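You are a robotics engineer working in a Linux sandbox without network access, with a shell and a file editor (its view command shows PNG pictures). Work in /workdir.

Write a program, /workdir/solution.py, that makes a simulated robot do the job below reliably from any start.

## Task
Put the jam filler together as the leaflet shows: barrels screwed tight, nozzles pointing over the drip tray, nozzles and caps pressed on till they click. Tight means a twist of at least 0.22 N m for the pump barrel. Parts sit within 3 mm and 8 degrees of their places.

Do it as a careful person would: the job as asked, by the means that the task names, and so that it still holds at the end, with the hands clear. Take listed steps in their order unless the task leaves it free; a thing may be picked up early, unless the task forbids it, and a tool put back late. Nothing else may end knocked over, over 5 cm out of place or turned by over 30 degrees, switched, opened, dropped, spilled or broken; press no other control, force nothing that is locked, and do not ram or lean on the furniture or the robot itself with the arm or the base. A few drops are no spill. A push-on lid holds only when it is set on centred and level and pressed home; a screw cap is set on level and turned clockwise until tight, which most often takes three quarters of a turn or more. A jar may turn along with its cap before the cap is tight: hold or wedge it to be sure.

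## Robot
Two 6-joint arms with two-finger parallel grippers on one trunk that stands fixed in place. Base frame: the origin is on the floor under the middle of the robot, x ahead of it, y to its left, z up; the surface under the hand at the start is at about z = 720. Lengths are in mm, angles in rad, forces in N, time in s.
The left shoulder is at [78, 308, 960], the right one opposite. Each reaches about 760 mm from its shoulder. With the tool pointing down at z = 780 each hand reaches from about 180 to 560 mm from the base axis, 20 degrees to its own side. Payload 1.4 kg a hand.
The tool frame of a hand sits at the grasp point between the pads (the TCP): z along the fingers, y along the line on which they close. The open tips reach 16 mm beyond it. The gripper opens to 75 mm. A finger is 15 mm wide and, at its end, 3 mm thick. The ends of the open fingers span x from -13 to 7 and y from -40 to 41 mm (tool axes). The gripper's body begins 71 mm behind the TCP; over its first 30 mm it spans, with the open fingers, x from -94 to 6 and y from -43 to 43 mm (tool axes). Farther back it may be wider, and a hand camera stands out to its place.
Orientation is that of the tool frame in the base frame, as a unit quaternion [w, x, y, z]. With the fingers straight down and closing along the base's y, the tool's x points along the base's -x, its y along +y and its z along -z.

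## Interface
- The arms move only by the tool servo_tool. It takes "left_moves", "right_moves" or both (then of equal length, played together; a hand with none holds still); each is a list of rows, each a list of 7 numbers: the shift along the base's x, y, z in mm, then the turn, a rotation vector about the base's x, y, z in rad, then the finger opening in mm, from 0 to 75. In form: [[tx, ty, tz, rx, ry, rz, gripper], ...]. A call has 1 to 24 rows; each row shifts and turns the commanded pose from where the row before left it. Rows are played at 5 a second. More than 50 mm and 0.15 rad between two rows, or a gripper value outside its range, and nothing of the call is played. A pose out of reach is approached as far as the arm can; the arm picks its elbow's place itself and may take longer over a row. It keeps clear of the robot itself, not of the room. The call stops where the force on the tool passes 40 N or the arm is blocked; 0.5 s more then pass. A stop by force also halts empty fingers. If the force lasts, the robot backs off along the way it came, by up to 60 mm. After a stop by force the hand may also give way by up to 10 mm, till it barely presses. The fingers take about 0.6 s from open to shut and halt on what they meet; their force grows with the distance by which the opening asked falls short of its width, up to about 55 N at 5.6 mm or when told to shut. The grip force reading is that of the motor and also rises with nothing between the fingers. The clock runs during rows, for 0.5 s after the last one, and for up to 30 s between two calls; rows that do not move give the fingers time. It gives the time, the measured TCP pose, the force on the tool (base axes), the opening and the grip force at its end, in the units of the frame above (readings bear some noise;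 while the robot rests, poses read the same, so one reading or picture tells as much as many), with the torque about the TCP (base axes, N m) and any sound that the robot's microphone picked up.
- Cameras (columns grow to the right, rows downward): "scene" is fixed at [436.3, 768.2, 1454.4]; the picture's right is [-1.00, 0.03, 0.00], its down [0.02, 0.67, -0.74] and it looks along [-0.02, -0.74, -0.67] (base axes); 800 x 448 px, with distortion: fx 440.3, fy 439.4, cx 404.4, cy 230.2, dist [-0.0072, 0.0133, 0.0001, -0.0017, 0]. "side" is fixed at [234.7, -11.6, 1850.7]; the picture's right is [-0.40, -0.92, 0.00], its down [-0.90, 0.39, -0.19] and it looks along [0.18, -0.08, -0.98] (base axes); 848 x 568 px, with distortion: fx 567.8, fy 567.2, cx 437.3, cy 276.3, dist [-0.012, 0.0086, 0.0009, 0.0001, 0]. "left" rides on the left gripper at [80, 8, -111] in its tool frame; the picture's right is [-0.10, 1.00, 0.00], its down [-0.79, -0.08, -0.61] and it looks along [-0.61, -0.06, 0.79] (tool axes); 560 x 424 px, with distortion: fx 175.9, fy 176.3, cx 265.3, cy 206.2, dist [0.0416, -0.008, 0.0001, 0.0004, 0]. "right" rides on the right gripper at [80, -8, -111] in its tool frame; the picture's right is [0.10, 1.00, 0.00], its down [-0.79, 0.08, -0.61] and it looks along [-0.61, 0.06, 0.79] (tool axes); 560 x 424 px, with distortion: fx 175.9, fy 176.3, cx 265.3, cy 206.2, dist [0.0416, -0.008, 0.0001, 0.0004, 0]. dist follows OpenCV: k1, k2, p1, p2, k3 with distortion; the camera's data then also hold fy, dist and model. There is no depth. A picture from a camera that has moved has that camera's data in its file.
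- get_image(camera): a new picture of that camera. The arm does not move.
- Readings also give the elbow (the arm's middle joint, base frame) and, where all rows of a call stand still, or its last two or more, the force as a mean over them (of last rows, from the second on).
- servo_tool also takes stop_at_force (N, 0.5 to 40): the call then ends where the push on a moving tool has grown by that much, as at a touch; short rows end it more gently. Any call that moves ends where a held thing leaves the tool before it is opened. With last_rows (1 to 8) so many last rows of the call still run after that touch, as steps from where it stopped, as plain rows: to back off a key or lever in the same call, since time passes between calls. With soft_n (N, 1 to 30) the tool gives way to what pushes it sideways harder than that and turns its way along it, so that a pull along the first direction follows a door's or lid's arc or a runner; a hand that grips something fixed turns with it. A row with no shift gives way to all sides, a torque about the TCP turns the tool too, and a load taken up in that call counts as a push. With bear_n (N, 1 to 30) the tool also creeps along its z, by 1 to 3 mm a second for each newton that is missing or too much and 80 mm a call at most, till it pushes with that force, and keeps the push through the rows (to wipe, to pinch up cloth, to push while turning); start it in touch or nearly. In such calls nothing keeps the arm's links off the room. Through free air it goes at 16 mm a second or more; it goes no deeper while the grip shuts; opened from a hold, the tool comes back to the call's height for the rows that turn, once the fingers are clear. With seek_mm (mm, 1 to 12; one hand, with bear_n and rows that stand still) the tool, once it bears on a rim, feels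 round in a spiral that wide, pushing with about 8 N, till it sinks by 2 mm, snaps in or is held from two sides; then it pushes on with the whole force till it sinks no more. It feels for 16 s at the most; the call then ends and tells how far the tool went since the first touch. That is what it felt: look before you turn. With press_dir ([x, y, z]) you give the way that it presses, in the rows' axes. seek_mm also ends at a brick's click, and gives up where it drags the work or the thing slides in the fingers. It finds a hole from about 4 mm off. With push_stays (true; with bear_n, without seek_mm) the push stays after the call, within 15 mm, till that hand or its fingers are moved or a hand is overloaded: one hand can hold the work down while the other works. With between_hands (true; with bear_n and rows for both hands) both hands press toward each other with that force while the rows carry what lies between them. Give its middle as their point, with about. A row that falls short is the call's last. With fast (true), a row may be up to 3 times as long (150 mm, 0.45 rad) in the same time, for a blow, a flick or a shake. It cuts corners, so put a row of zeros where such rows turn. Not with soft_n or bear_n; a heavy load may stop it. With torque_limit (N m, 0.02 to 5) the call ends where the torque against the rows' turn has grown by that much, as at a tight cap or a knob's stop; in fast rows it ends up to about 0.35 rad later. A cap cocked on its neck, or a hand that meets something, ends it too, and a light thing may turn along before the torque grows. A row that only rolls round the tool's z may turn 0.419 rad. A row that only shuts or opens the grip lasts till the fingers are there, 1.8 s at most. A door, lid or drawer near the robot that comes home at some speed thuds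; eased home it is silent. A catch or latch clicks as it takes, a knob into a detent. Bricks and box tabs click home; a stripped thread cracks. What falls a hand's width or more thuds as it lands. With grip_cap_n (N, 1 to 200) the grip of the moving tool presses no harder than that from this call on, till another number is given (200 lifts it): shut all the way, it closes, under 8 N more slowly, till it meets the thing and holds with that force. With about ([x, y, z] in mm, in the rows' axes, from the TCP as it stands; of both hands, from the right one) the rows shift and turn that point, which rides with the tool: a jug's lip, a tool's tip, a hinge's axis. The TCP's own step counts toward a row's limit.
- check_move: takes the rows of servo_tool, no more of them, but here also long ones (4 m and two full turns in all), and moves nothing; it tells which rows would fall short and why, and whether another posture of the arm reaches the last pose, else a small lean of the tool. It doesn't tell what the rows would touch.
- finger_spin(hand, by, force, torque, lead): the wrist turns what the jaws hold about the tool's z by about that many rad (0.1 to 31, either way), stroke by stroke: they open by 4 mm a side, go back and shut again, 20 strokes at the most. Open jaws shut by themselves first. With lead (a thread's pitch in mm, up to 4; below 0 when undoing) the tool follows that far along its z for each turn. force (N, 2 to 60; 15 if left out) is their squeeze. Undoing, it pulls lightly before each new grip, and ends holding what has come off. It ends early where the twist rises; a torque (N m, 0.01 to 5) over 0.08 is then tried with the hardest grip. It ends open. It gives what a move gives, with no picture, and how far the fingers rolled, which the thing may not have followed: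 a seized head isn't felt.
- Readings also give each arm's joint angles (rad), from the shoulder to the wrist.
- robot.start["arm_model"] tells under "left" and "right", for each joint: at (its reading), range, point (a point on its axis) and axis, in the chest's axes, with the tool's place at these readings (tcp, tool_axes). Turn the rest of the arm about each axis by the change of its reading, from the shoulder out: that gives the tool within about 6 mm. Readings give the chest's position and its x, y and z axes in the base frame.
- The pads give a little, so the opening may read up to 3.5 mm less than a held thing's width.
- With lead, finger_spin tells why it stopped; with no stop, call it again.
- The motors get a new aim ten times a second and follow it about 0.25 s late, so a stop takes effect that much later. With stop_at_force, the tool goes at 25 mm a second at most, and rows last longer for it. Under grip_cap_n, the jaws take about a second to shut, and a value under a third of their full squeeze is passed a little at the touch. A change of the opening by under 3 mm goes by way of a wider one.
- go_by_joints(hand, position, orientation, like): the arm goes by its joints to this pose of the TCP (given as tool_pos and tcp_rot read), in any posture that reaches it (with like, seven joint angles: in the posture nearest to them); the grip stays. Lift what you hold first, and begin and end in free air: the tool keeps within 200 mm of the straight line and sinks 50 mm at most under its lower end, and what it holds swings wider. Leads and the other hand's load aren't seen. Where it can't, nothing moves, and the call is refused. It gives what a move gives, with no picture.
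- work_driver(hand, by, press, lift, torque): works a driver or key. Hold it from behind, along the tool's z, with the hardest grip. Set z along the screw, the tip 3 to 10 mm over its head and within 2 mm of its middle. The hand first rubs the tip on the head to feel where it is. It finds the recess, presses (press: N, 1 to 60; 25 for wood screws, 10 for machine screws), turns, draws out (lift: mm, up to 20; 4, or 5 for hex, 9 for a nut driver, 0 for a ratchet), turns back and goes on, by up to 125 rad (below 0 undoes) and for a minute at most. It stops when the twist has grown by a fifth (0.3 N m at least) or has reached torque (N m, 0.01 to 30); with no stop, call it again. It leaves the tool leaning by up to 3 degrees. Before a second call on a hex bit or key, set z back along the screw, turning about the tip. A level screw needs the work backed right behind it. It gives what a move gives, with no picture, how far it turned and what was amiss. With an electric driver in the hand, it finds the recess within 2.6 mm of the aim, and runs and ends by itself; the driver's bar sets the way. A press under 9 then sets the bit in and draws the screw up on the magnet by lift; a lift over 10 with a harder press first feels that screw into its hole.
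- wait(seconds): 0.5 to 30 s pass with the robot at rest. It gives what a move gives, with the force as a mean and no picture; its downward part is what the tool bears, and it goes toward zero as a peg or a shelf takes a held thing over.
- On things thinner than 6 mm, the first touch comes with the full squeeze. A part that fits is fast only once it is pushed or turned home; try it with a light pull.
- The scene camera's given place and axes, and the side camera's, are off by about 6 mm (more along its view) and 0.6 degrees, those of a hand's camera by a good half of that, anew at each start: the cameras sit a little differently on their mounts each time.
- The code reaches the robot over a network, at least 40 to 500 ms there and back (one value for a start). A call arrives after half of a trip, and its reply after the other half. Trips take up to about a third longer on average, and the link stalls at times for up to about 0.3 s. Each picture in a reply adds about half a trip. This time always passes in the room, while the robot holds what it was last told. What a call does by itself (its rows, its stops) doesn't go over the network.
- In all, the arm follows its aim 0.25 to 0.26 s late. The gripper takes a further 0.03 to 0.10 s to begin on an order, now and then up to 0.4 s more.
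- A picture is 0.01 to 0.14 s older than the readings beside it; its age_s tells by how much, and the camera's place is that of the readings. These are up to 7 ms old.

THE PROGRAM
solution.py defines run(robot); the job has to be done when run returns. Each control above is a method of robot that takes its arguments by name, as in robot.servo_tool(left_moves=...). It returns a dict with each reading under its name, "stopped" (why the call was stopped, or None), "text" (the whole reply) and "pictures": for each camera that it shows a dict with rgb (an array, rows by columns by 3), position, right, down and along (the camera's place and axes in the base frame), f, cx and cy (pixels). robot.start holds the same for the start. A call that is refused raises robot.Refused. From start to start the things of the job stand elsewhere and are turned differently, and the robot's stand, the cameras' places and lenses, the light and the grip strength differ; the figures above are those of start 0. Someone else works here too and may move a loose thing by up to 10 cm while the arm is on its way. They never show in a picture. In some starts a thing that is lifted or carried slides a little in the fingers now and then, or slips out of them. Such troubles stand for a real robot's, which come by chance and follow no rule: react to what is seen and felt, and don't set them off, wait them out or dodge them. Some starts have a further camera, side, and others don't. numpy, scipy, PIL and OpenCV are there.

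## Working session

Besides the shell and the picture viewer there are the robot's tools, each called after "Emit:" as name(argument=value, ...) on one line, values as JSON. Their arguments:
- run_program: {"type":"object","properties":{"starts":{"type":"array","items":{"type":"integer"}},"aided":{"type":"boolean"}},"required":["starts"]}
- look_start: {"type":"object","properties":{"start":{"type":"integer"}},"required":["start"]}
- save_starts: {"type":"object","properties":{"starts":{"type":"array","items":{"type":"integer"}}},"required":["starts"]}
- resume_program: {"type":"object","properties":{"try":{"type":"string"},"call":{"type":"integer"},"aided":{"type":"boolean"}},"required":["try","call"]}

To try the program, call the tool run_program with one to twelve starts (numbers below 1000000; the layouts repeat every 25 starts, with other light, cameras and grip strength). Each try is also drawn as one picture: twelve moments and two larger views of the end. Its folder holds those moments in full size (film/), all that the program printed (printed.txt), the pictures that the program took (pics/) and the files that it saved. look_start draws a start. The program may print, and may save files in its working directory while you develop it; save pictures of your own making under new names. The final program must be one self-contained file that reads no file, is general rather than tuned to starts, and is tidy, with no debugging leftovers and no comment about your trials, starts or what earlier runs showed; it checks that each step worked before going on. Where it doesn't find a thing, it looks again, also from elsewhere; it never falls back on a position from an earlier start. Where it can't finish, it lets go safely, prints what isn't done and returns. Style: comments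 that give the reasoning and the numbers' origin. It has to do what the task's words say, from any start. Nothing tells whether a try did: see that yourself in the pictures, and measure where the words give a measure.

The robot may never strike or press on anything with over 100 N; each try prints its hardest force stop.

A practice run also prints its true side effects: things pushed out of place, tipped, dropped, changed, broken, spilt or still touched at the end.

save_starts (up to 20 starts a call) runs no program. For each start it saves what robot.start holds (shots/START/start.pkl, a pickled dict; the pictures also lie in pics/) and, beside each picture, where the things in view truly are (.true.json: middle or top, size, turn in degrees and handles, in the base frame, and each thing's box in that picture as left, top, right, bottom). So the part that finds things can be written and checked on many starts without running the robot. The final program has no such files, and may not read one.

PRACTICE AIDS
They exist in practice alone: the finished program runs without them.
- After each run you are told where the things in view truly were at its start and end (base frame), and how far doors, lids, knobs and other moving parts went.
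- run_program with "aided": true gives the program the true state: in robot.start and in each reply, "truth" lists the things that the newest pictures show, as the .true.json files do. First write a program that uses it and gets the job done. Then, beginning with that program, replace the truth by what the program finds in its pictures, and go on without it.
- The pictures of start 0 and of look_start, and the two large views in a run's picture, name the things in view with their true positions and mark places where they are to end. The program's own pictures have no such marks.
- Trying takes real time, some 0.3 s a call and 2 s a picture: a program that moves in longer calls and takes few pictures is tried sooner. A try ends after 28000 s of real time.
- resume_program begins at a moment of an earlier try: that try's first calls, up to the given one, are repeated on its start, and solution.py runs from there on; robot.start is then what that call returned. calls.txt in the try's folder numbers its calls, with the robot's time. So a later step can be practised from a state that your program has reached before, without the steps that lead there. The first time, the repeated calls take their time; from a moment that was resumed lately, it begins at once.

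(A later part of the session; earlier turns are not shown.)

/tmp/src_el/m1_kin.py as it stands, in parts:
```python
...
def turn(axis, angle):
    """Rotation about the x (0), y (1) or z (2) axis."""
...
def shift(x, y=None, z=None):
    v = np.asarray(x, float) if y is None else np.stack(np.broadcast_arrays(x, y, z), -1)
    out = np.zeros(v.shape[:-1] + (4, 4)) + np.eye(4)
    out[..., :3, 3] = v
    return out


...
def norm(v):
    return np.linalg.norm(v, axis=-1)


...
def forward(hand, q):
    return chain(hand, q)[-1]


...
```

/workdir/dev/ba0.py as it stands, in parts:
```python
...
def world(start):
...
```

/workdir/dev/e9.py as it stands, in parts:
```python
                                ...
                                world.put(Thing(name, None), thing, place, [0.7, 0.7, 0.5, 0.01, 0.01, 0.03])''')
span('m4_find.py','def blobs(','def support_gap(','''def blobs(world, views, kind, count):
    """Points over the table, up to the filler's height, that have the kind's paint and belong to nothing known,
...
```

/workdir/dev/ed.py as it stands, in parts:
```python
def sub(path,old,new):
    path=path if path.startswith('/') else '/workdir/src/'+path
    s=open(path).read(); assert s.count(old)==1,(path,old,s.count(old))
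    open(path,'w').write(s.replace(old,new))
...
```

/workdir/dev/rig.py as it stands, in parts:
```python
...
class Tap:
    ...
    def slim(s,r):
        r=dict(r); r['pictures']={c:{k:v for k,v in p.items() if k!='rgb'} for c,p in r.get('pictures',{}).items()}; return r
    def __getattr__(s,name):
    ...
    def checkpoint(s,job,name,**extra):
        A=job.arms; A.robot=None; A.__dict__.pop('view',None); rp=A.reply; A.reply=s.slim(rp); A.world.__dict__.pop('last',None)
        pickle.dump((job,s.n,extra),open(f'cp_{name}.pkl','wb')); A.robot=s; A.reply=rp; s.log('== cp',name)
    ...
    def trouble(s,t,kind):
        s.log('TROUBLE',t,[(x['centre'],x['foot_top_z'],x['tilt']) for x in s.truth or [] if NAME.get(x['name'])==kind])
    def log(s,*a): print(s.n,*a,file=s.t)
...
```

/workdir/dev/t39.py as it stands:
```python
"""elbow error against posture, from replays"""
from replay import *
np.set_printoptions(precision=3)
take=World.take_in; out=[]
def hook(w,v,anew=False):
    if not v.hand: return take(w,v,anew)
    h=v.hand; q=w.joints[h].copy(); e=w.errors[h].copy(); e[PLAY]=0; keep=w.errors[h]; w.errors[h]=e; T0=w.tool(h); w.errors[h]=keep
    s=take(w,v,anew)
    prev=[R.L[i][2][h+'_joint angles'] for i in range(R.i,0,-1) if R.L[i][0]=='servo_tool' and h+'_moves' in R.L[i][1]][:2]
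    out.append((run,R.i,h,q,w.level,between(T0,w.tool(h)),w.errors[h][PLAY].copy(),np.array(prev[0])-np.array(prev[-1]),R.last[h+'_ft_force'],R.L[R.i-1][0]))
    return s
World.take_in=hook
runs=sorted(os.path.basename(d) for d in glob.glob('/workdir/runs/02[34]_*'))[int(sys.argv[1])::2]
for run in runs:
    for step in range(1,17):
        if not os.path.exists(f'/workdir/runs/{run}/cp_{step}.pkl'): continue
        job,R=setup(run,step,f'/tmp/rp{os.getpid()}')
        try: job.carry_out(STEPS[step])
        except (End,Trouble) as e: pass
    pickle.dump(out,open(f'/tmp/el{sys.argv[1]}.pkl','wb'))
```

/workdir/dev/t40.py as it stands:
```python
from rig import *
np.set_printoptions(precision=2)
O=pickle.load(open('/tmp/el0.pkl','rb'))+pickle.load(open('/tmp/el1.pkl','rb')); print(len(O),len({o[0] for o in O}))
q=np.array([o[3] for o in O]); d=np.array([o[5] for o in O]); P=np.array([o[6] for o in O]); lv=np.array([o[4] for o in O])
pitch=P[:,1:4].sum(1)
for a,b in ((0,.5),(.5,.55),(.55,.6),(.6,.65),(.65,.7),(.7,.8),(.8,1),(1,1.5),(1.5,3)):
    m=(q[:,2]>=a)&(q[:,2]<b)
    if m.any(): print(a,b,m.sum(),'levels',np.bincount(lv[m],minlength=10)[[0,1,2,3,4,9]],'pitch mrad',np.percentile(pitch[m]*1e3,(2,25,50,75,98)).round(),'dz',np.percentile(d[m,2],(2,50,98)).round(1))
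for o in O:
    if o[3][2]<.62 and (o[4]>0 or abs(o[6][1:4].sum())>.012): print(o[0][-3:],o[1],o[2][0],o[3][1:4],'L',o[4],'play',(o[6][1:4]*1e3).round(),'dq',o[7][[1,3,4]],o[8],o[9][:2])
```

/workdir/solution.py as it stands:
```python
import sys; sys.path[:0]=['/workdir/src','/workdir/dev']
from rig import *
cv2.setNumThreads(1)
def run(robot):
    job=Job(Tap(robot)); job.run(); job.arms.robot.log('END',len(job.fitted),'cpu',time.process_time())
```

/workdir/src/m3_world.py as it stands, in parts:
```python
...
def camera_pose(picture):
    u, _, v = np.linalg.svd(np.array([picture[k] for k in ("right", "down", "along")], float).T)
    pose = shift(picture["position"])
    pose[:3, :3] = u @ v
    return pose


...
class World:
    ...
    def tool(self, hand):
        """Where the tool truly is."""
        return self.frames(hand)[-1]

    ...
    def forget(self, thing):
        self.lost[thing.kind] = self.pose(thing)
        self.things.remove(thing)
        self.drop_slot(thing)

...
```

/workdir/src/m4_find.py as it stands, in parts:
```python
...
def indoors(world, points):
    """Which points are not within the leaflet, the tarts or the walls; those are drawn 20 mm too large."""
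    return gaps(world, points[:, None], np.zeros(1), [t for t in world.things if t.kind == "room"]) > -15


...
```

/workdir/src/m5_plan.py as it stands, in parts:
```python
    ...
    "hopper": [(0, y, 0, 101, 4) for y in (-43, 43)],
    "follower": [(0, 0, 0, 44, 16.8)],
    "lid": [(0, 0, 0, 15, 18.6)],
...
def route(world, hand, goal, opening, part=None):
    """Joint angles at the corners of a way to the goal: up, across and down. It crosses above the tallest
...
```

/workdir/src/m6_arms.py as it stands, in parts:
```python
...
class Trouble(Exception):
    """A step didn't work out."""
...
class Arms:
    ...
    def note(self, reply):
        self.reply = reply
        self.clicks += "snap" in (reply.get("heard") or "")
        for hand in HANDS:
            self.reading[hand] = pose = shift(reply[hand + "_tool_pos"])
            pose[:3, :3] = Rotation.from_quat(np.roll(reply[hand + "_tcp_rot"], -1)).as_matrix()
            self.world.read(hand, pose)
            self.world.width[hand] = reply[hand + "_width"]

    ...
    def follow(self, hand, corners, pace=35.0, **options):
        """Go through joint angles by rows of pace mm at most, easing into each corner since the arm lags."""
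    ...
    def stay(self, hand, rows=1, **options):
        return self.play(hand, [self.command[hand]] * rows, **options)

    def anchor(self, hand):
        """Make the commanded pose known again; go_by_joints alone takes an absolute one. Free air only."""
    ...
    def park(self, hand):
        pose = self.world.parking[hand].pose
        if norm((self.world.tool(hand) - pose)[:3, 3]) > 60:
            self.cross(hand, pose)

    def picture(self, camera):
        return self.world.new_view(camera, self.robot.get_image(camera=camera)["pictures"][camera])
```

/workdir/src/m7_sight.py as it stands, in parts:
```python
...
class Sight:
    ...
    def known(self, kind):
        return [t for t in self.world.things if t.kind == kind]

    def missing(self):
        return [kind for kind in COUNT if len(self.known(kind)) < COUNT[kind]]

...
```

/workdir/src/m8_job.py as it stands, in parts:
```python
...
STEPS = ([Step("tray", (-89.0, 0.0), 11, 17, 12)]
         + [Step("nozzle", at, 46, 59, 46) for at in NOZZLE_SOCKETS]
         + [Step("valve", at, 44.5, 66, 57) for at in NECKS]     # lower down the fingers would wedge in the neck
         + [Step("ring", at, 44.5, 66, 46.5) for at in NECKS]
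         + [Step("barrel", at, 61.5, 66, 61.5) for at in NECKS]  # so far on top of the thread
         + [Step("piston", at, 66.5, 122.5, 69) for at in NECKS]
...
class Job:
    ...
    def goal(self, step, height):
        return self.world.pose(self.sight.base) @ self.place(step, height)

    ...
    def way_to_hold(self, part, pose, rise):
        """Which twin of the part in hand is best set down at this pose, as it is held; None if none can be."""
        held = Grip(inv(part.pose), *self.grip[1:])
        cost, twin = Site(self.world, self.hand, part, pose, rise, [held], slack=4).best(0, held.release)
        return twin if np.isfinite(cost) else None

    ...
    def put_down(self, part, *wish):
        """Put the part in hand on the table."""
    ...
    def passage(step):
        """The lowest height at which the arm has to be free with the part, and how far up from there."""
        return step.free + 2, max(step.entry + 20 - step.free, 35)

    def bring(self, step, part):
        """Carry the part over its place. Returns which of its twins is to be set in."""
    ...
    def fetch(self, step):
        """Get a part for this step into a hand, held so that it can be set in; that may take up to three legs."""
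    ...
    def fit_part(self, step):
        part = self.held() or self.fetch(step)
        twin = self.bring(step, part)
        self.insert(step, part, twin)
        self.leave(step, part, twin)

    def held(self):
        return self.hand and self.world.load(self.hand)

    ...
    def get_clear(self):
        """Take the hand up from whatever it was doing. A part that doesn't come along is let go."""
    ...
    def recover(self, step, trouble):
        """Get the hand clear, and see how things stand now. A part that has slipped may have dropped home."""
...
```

```bash
cd /workdir/dev; export OMP_NUM_THREADS=1 OPENBLAS_NUM_THREADS=1
python - <<'E'
from ed import *
sub('m4_find.py','"room"]) > -15','"room"]) > -8')
sub('m4_find.py','those are drawn 20 mm too large','those are drawn a little too large')
E
cat > sol_drop.py <<'E'
import sys; sys.path[:0]=['/workdir/src','/workdir/dev']
from rig import *
cv2.setNumThreads(1)
ORDER=['nozzle','piston','cap','barrel','valve','hopper','ring','bar','lid','follower','tray']
class Drop(Job):
    def place(s,step,height):
        return shift(*step.at,height)@turn(2,np.pi/2 if step.kind in('tray','bar') else 0)
    def drop(s,step,rng):
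        A,w=s.arms,s.world; part=s.fetch(step); h=s.hand
        lo,rise=s.passage(step); tw=s.way_to_hold(part,s.goal(step,lo),rise)
        C=route(w,h,s.goal(step,step.entry+22)@tw@inv(part.pose),w.width[h],part)
        f=rng.uniform(0,.75); q=C[1]+f*(C[2]-C[1]); A.follow(h,[C[1],q])
        d=(forward(h,C[2])-forward(h,C[1]))[:3,3]; d*=min(30/norm(d),.12); spin=rng.normal(size=3)*(.05,.05,0)
        rows=[[*d,*spin,0 if i<2 else 75] for i in range(4)]
        A.note(A.robot.servo_tool(**{h+'_moves':np.round(rows,4).tolist()})); A.command[h]=A.reading[h]; A.drift[h]+=5; A.opening[h]=75.
        w.forget(part); A.robot.log('DROPPED',step.kind,w.tool(h)[:3,3])
    def test(s,step,rng):
        A=s.arms; R=A.robot
        try: s.drop(step,rng); trouble=Trouble('dropped')
        except Trouble as e: R.trouble(e,step.kind); trouble=e
        n=len(s.sight.known(step.kind)); before=list(s.sight.known(step.kind))
        for i in range(3):
            try:
                s.recover(step,trouble); R.trouble('after survey %d'%i,step.kind)
                if step.kind in s.sight.missing(): raise Trouble('missing')
                others=[t for t in before if t in s.world.things and not t.fitted]
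                for t in others: t.fitted=True
                try:
                    if step.kind=='nozzle': s.fit_part(step); R.trouble('RESULT fitted',step.kind); return
                    part=s.held() or s.fetch(step)
                finally:
                    for t in others: t.fitted=False
                s.bring(step,part); s.put_down(part); R.trouble('RESULT stood',step.kind); return
            except Trouble as e:
                R.trouble(e,step.kind); trouble=e
                if str(e)=='missing' or 'no way' in str(e): break
        R.trouble('RESULT failed',step.kind)
        with suppress(Trouble):
            s.get_clear()
            if s.held(): s.arms.stay(s.hand,opening=75); s.world.forget(s.held())
        if step.kind in s.sight.missing(): COUNT[step.kind]-=1
    def elbow(s):
        A,w=s.arms,s.world; h='right'; q=np.array([0.2,1.0,.5,1.28,1.52,0]); A.park('left')
        A.follow(h,[q+(0,-.45,.6,-.15,0,0),q])
        for i in range(4):
            A.picture(h); A.robot.log('ELBOW',i,A.reply[h+'_joint angles'],A.reply[h+'_tool_pos'])
            if i==0: A.note(A.robot.wait(seconds=1))
            if i==1: A.stay(h,5)
            if i==2: A.drift[h]=9; A.anchor(h)
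def run(robot):
    seed=int(abs(robot.start['pictures']['scene']['position'][0])*1000); rng=np.random.default_rng(seed)
    job=Drop(Tap(robot)); job.recover(STEPS[0],None); job.arms.robot.checkpoint(job,'1')
    with suppress(Trouble): job.elbow()
    kinds=[ORDER[i] for i in rng.permutation(6)[:4]]+[ORDER[6+rng.integers(5)]]
    for k in kinds:
        if time.process_time()>700: break
        job.arms.robot.checkpoint(job,k); job.test(next(x for x in STEPS if x.kind==k),rng)
    job.arms.robot.log('END cpu',time.process_time())
E
cp sol_drop.py ../solution.py; pkill -f t39.py; python t40.py | tail -n 12
```

```text
0.65 0.7 62 levels [61  1  0  0  0  0] pitch mrad [-5. -0.  2.  4.  7.] dz [-2.4 -0.8  1.2]
0.7 0.8 360 levels [359   1   0   0   0   0] pitch mrad [-4.  0.  2.  3.  7.] dz [-3.  -0.6  1.1]
0.8 1 810 levels [794   7   0   0   0   9] pitch mrad [-5. -0.  1.  3.  8.] dz [-3.7 -0.7  2.1]
1 1.5 885 levels [881   4   0   0   0   0] pitch mrad [-5. -2. -0.  2.  6.] dz [-2.8 -0.2  1.9]
1.5 3 757 levels [731   9   1   0   0  16] pitch mrad [-9. -3. -1.  2.  6.] dz [-2.   0.1  2.2]
160 402 r [1.1  0.52 1.28] L 9 play [ 0. -0. -0.] dq [ 1.3  -1.45 -0.03] [-3.8, -1.5, -0.9] se
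160 417 r [1.11 0.48 1.3 ] L 9 play [-0.  0.  0.] dq [ 0.31 -0.47  0.52] [-3.4, -1.4, 0.1] se
160 432 r [1.1  0.51 1.29] L 9 play [0. 0. 0.] dq [ 0.3  -0.44  0.5 ] [-3.2, -1.6, -0.2] se
160 447 r [1.1  0.52 1.28] L 1 play [-7. 42. -7.] dq [ 0.31 -0.43  0.49] [0.6, 0.3, -0.6] se
164 429 l [1.1  0.54 1.54] L 9 play [ 1. -0. -1.] dq [ 0.46 -0.87  0.79] [4.6, -2.3, 0.3] se
164 446 l [1.1  0.54 1.51] L 3 play [ -4. -85.  -3.] dq [ 0.13 -0.14  0.42] [0.0, 0.7, 0.1] se
133 255 l [1.09 0.52 1.4 ] L 1 play [-3. 25. -2.] dq [ 0.15 -0.3   0.23] [-3.2, 1.5, 0.3] se
```

Emit:
run_program(starts=[175,176], aided=true)

```text
start 175: the program crashed; ended at 45 s after 24 calls; force stops 0; side effects: none; picture: runs/025_start175/film.png
truly, at the start (base frame, mm): drip tray middle [428.0, -446.0, 729.0], turned 161.0 degrees; pump valve middle [651.0, 127.0, 730.0], turned 143.0 degrees; seal ring middle [562.0, 221.0, 724.0], turned 20.0 degrees; piston middle [477.0, 92.0, 769.0], turned -19.0 degrees; pump valve middle [653.0, 61.0, 730.0], turned 76.0 degrees; seal ring middle [642.0, 222.0, 724.0], turned -45.0 degrees; piston middle [580.0, 140.0, 769.0], turned 22.0 degrees; push bar middle [349.0, -51.0, 732.0], turned -97.0 degrees; jam hopper middle [643.0, -284.0, 787.0], turned -77.0 degrees; follower plate middle [419.0, -278.0, 750.0], turned 171.0 degrees; hopper lid middle [578.0, 357.0, 736.0], turned -137.0 degrees; pump barrel middle [674.0, -129.0, 755.0], turned -10.0 degrees; piston cap middle [410.0, 259.0, 731.0], turned -8.0 degrees; filling nozzle middle [531.0, -253.0, 747.0], turned -77.0 degrees; pump barrel middle [347.0, 246.0, 755.0], turned -29.0 degrees; piston cap middle [340.0, -274.0, 731.0], turned 107.0 degrees
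truly, at the end (base frame, mm): drip tray middle [428.0, -446.0, 729.0], turned 161.0 degrees; pump valve middle [651.0, 127.0, 730.0], turned 143.0 degrees; seal ring middle [562.0, 221.0, 724.0], turned 20.0 degrees; piston middle [477.0, 92.0, 769.0], turned -19.0 degrees; pump valve middle [653.0, 61.0, 730.0], turned 76.0 degrees; seal ring middle [642.0, 222.0, 724.0], turned -45.0 degrees; piston middle [580.0, 140.0, 769.0], turned 22.0 degrees; push bar middle [349.0, -51.0, 732.0], turned -97.0 degrees; jam hopper middle [643.0, -284.0, 787.0], turned -77.0 degrees; follower plate middle [419.0, -278.0, 750.0], turned 171.0 degrees; hopper lid middle [578.0, 357.0, 736.0], turned -137.0 degrees; pump barrel middle [674.0, -129.0, 755.0], turned -10.0 degrees; piston cap middle [410.0, 259.0, 731.0], turned -8.0 degrees; filling nozzle middle [531.0, -253.0, 747.0], turned -77.0 degrees; pump barrel middle [347.0, 246.0, 755.0], turned -29.0 degrees; piston cap middle [340.0, -274.0, 731.0], turned 107.0 degrees
Traceback (most recent call last):
  File "solution.py", line 52, in run
    job=Drop(Tap(robot)); job.recover(STEPS[0],None); job.arms.robot.checkpoint(job,'1')
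                                                      ~~~~~~~~~~~~~~~~~~~~~~~~~^^^^^^^^^
  File "/workdir/dev/rig.py", line 24, in checkpoint
    pickle.dump((job,s.n,extra),open(f'cp_{name}.pkl','wb')); A.robot=s; A.reply=rp; s.log('== cp',name)
    ~~~~~~~~~~~^^^^^^^^^^^^^^^^^^^^^^^^^^^^^^^^^^^^^^^^^^^^^
_pickle.PicklingError: Can't pickle <class '<run_path>.Drop'>: import of module '<run_path>' failed

start 176: the program crashed; ended at 49 s after 25 calls; force stops 0; side effects: none; picture: runs/025_start176/film.png
truly, at the start (base frame, mm): drip tray middle [369.0, -256.0, 729.0], turned -89.0 degrees; pump valve middle [589.0, 124.0, 730.0], turned 113.0 degrees; seal ring middle [600.0, 286.0, 724.0], turned 9.0 degrees; piston middle [529.0, 280.0, 769.0], turned -9.0 degrees; pump valve middle [338.0, 189.0, 730.0], turned 88.0 degrees; seal ring middle [463.0, 145.0, 724.0], turned 75.0 degrees; piston middle [669.0, 217.0, 769.0], turned -102.0 degrees; push bar middle [334.0, -38.0, 732.0], turned -83.0 degrees; jam hopper middle [650.0, -264.0, 787.0], turned -94.0 degrees; follower plate middle [455.0, -304.0, 750.0], turned -93.0 degrees; hopper lid middle [507.0, 412.0, 736.0], turned 106.0 degrees; pump barrel middle [440.0, 221.0, 755.0], turned -25.0 degrees; piston cap middle [534.0, 164.0, 731.0], turned 0.0 degrees; filling nozzle middle [552.0, -202.0, 747.0], turned -94.0 degrees; pump barrel middle [666.0, 122.0, 755.0], turned 154.0 degrees; piston cap middle [346.0, 103.0, 731.0], turned 73.0 degrees
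truly, at the end (base frame, mm): drip tray middle [369.0, -256.0, 729.0], turned -89.0 degrees; pump valve middle [589.0, 124.0, 730.0], turned 113.0 degrees; seal ring middle [600.0, 286.0, 724.0], turned 9.0 degrees; piston middle [529.0, 280.0, 769.0], turned -9.0 degrees; pump valve middle [338.0, 189.0, 730.0], turned 88.0 degrees; seal ring middle [463.0, 145.0, 724.0], turned 75.0 degrees; piston middle [669.0, 217.0, 769.0], turned -102.0 degrees; push bar middle [334.0, -38.0, 732.0], turned -83.0 degrees; jam hopper middle [650.0, -264.0, 787.0], turned -94.0 degrees; follower plate middle [455.0, -304.0, 750.0], turned -93.0 degrees; hopper lid middle [507.0, 412.0, 736.0], turned 106.0 degrees; pump barrel middle [440.0, 221.0, 755.0], turned -25.0 degrees; piston cap middle [534.0, 164.0, 731.0], turned 0.0 degrees; filling nozzle middle [552.0, -202.0, 747.0], turned -94.0 degrees; pump barrel middle [666.0, 122.0, 755.0], turned 154.0 degrees; piston cap middle [346.0, 103.0, 731.0], turned 73.0 degrees
Traceback (most recent call last):
  File "solution.py", line 52, in run
    job=Drop(Tap(robot)); job.recover(STEPS[0],None); job.arms.robot.checkpoint(job,'1')
                                                      ~~~~~~~~~~~~~~~~~~~~~~~~~^^^^^^^^^
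  File "/workdir/dev/rig.py", line 24, in checkpoint
    pickle.dump((job,s.n,extra),open(f'cp_{name}.pkl','wb')); A.robot=s; A.reply=rp; s.log('== cp',name)
    ~~~~~~~~~~~^^^^^^^^^^^^^^^^^^^^^^^^^^^^^^^^^^^^^^^^^^^^^
_pickle.PicklingError: Can't pickle <class '<run_path>.Drop'>: import of module '<run_path>' failed
```

```bash
cd /workdir; ls; ls dev src runs | head -150; wc -l src/*.py; cat solution.py
```

```text
dev
pics
runs
shots
solution.py
src
src018
src020
src023
src024
start0
dev:
F2.json
G.json
__pycache__
ba0.py
ba1.py
bases.pkl
bases.py
build.py
calls.py
collect.py
e1.py
e2.py
e3.py
e4.py
e5.py
e6.py
e7.py
e8.py
e9.py
ed.py
err.py
err2.py
fing.py
geo.py
k0.py
kin.py
lint.py
mv.py
prof.py
replay.py
rig.py
show.py
sol_dev.py
sol_drop.py
st1.py
st2.py
st3.py
t1.py
t10.py
t11.py
t12.py
t13.py
t14.py
t15.py
t16.py
t17.py
t18.py
t19.py
t2.py
t20.py
t21.py
t22.py
t23.py
t24.py
t25.py
t26.py
t27.py
t28.py
t29.py
t3.py
t30.py
t31.py
t32.py
t33.py
t34.py
t35.py
t36.py
t37.py
t38.py
t39.py
t4.py
t40.py
t41.py
t42.py
t5.py
t6.py
t7.py
t8.py
t9.py
tr.py
util.py
x1.py

runs:
003_start10
004_start0
005_start0
006_start10
006_start22
006_start4
007_start22
007_start4
008_start25
008_start26
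008_start27
008_start28
008_start29
008_start30
008_start31
008_start32
009_start0
010_start0
011_start0
012_start0
013_start0
014_start1
014_start7
015_start0
016_start0
017_start0
018_start100
018_start101
018_start102
018_start103
018_start104
018_start105
018_start106
018_start107
018_start108
018_start109
018_start110
018_start111
020_start112
020_start113
020_start114
020_start115
020_start116
020_start117
020_start118
020_start119
020_start121
020_start122
020_start123
020_start124
021_start122
022_start112
022_start114
022_start116
022_start122
023_start125
023_start126
023_start127
023_start128
023_start129
023_start130
023_start131
023_start133
023_start134
023_start135
   145 src/m1_kin.py
   319 src/m2_shapes.py
   496 src/m3_world.py
   254 src/m4_find.py
   293 src/m5_plan.py
   192 src/m6_arms.py
   316 src/m7_sight.py
   430 src/m8_job.py
  2445 total
import sys; sys.path[:0]=['/workdir/src','/workdir/dev']
from rig import *
cv2.setNumThreads(1)
ORDER=['nozzle','piston','cap','barrel','valve','hopper','ring','bar','lid','follower','tray']
class Drop(Job):
    def place(s,step,height):
        return shift(*step.at,height)@turn(2,np.pi/2 if step.kind in('tray','bar') else 0)
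    def drop(s,step,rng):
        A,w=s.arms,s.world; part=s.fetch(step); h=s.hand
        lo,rise=s.passage(step); tw=s.way_to_hold(part,s.goal(step,lo),rise)
        C=route(w,h,s.goal(step,step.entry+22)@tw@inv(part.pose),w.width[h],part)
        f=rng.uniform(0,.75); q=C[1]+f*(C[2]-C[1]); A.follow(h,[C[1],q])
        d=(forward(h,C[2])-forward(h,C[1]))[:3,3]; d*=min(30/norm(d),.12); spin=rng.normal(size=3)*(.05,.05,0)
        rows=[[*d,*spin,0 if i<2 else 75] for i in range(4)]
        A.note(A.robot.servo_tool(**{h+'_moves':np.round(rows,4).tolist()})); A.command[h]=A.reading[h]; A.drift[h]+=5; A.opening[h]=75.
        w.forget(part); A.robot.log('DROPPED',step.kind,w.tool(h)[:3,3])
    def test(s,step,rng):
        A=s.arms; R=A.robot
        try: s.drop(step,rng); trouble=Trouble('dropped')
        except Trouble as e: R.trouble(e,step.kind); trouble=e
        n=len(s.sight.known(step.kind)); before=list(s.sight.known(step.kind))
        for i in range(3):
            try:
                s.recover(step,trouble); R.trouble('after survey %d'%i,step.kind)
                if step.kind in s.sight.missing(): raise Trouble('missing')
                others=[t for t in before if t in s.world.things and not t.fitted]
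                for t in others: t.fitted=True
                try:
                    if step.kind=='nozzle': s.fit_part(step); R.trouble('RESULT fitted',step.kind); return
                    part=s.held() or s.fetch(step)
                finally:
                    for t in others: t.fitted=False
                s.bring(step,part); s.put_down(part); R.trouble('RESULT stood',step.kind); return
            except Trouble as e:
                R.trouble(e,step.kind); trouble=e
                if str(e)=='missing' or 'no way' in str(e): break
        R.trouble('RESULT failed',step.kind)
        with suppress(Trouble):
            s.get_clear()
            if s.held(): s.arms.stay(s.hand,opening=75); s.world.forget(s.held())
        if step.kind in s.sight.missing(): COUNT[step.kind]-=1
    def elbow(s):
        A,w=s.arms,s.world; h='right'; q=np.array([0.2,1.0,.5,1.28,1.52,0]); A.park('left')
        A.follow(h,[q+(0,-.45,.6,-.15,0,0),q])
        for i in range(4):
            A.picture(h); A.robot.log('ELBOW',i,A.reply[h+'_joint angles'],A.reply[h+'_tool_pos'])
            if i==0: A.note(A.robot.wait(seconds=1))
            if i==1: A.stay(h,5)
            if i==2: A.drift[h]=9; A.anchor(h)
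def run(robot):
    seed=int(abs(robot.start['pictures']['scene']['position'][0])*1000); rng=np.random.default_rng(seed)
    job=Drop(Tap(robot)); job.recover(STEPS[0],None); job.arms.robot.checkpoint(job,'1')
    with suppress(Trouble): job.elbow()
    kinds=[ORDER[i] for i in rng.permutation(6)[:4]]+[ORDER[6+rng.integers(5)]]
    for k in kinds:
        if time.process_time()>700: break
        job.arms.robot.checkpoint(job,k); job.test(next(x for x in STEPS if x.kind==k),rng)
    job.arms.robot.log('END cpu',time.process_time())
```

```bash
cd /workdir; cat dev/sol_dev.py; cat dev/rig.py; cat dev/build.py
```

```text
import sys; sys.path[:0]=['/workdir/src','/workdir/dev']
from rig import *
cv2.setNumThreads(1)
def run(robot):
    job=Job(Tap(robot)); job.run(); job.arms.robot.log('END',len(job.fitted),'cpu',time.process_time())
"""dev helpers for running on the robot: call log, checkpoints, truth"""
from util import *
from m8_job import *
import os,json
class Tap:
    def __init__(s,robot,n0=0):
        s.r=robot; s.start=robot.start; s.Refused=robot.Refused; s.n=n0; s.f=open('calls.pkl','wb'); s.truth=robot.start.get('truth'); s.t=open('log.txt','w',buffering=1)
        pickle.dump(('start',{},s.slim(robot.start)),s.f)
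    def slim(s,r):
        r=dict(r); r['pictures']={c:{k:v for k,v in p.items() if k!='rgb'} for c,p in r.get('pictures',{}).items()}; return r
    def __getattr__(s,name):
        def call(**k):
            r=getattr(s.r,name)(**k); s.n+=1; pickle.dump((name,k,s.slim(r)),s.f); s.f.flush()
            if r.get('truth'):
                s.truth=r['truth']
            if r.get('stopped') and 'torque grew' not in r['stopped']: s.log('   stop',r['stopped'][:90])
            if r.get('heard','snap')!='snap': s.log('   heard',r['heard'])
            return r
        return call
    def moved(s,h,way,before,read,r,opt):
        with open('moves.pkl','ab') as f: pickle.dump((s.n,h,way,before,read,r['time_s'],r[h+'_ft_force'],r['stopped'],opt,r[h+'_width']),f)
    def checkpoint(s,job,name,**extra):
        A=job.arms; A.robot=None; A.__dict__.pop('view',None); rp=A.reply; A.reply=s.slim(rp); A.world.__dict__.pop('last',None)
        pickle.dump((job,s.n,extra),open(f'cp_{name}.pkl','wb')); A.robot=s; A.reply=rp; s.log('== cp',name)
    def keep(s,w,views,kind,core=None):
        import copy
        if os.getcwd().startswith('/tmp/rp'): return
        last=w.__dict__.pop('last',None); K=[(v,v.maps,v.image) for v in views]
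        for v in views: v.maps={}; v.image=v.image.astype(np.float16)
        pickle.dump((w,views,s.truth,kind,core),open(f'hunt_{s.n}_{kind}_{int(core is not None)}.pkl','wb'))
        for v,m,i in K: v.maps,v.image=m,i
    def true(s,kind,T):
        mid=apply(T,SHAPES[kind].ball[0]); C=[t for t in s.truth or [] if NAME.get(t['name'])==kind and norm(np.array(t['centre'])-mid)<30]
        if not C: return ''
        t=min(C,key=lambda t:norm(np.array(t['centre'])-mid)); return f"d{(np.array(t['centre'])-mid)[:2]} z{t['foot_top_z'][0]-720:.0f} tilt{t['tilt']}"
    def trouble(s,t,kind):
        s.log('TROUBLE',t,[(x['centre'],x['foot_top_z'],x['tilt']) for x in s.truth or [] if NAME.get(x['name'])==kind])
    def log(s,*a): print(s.n,*a,file=s.t)
def sounds(r):
    import re
    return [l[:110].replace('the commanded pose is now the measured one','').replace('tool went since the first touch','went') for l in r['text'].split('\n') if not re.match(r'(time_s|left|right|chest|truth|stopped)',l) and l.strip()]
def restore(robot,path):
    job,n,extra=pickle.load(open(path,'rb')); job.arms.robot=Tap(robot,n)
    for t in job.world.things: t.shape=SHAPES[t.kind]
    return job,extra
LOOSE=[8,8,.3,.003,.003,.08]
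def truth_init(A):
    w=A.world; R=A.robot
    for h in HANDS: A.follow(h,[inverse(h,shift(0,0,0)@park_pose(h))[0]])
    V=[]; tr={}
    for t in R.start['truth']: tr[t['name'],tuple(t['centre'])]=t
    for c in ('scene','side'):
        if c in R.start['pictures']:
            V.append(A.picture(c))
            for t in R.truth: tr[t['name'],tuple(t['centre'])]=t
    T=candidates(w,V,'base',(400,650,-200,250),1)[0][1]; b=np.round((T[:2,3]-(15,0))/50)*50+(15,0)
    base=w.put(Thing('base',None),None,on_table(*b),[4,4,.3,.002,.002,.02]); w.things.append(Thing('room',np.eye(4),base))
    tp=true_poses(tr.values()); noz=[T for k,T in tp if k=='nozzle']; hop=[T for k,T in tp if k=='hopper']
    Rk=on_table(*hop[0][:2,3],yaw_of(noz[0])); w.put(Thing('rack',None),None,Rk,[2,2,.3,.002,.002,.02])
    tp=[x for x in tp if x[0]!='nozzle']+[('nozzle',Rk@shift(*a,10)) for a in NOZZLE_HOLDERS]
    for k,T in tp: w.put(Thing(k,None),None,T,[1,1,.3,.003,.003,.02])
    for v in V:
        w.fit(v,spreads=(8,5,3,2,1.3,.9)); w.drop_slot(v)
    for h,p,hd,tl in (('left',(340,330,960),0,-.1),('left',(440,400,925),.35,.15),('left',(450,130,920),-.3,.2),('left',None,0,0),('right',(340,-280,960),0,-.1),('right',(430,-110,935),.35,.15),('right',(420,-340,930),-.3,.1)):
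        if p is None: A.park(h); continue
        A.follow(h,[inverse(h,shift(p)@tool(hd,tl))[0]]); s=A.look(h); R.log('survey',h,bool(s))
    return base
def rel_truth(A,kind,near):
    """true pose of the thing of this kind nearest to a point"""
    C=[t for t in A.robot.truth if NAME[t['name']]==kind]
    if not C: return 'not in view'
    t=min(C,key=lambda t:norm(np.array(t['centre'])-near)); return f"c{t['centre']} z{t['foot_top_z']} yaw{t['yaw']} tilt{t['tilt']}"
"""join the modules into one file: python build.py OUT"""
import glob,re,sys
HEAD='''"""Puts the jam filler together.

The leaflet's order is: drip tray, nozzles, valves, sealing rings, barrels, pistons, cross bar, caps,
hopper, follower, lid. Every fit has about a millimetre of play, while the arms' readings are off by
several millimetres and degrees. So one Kalman filter holds the arms' errors, the cameras' places and the
pose of every thing, and each picture updates it by matching the outlines of simple models of the parts.
Lengths are in mm, angles in rad, forces in N; poses are 4 x 4 matrices in the robot's base frame.
"""
from collections import namedtuple
from contextlib import suppress
from functools import cached_property, lru_cache

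import cv2
import numpy as np
from scipy.spatial import ConvexHull
from scipy.spatial.transform import Rotation
'''
parts=[]
for f in sorted(glob.glob('/workdir/src/m?_*.py')):
    L=[l for l in open(f).read().split('\n') if '#DEV' not in l and not re.match(r'(import|from) ',l)]
    parts.append('\n'.join(L).strip('\n'))
s=HEAD+'\n'+'\n\n\n'.join(parts)+'\n\n\ndef run(robot):\n    Job(robot).run()\n'
s=re.sub(r',\n\s+\)\)\n','))\n',s)
s=re.sub(r'\n\n\n+(    )',r'\n\n\1',s); s=re.sub(r'\n{4,}','\n\n\n',s)
compile(s,'solution.py','exec'); open(sys.argv[1],'w').write(s); print(len(s.split('\n')),'lines; longest',max(map(len,s.split('\n'))))
```

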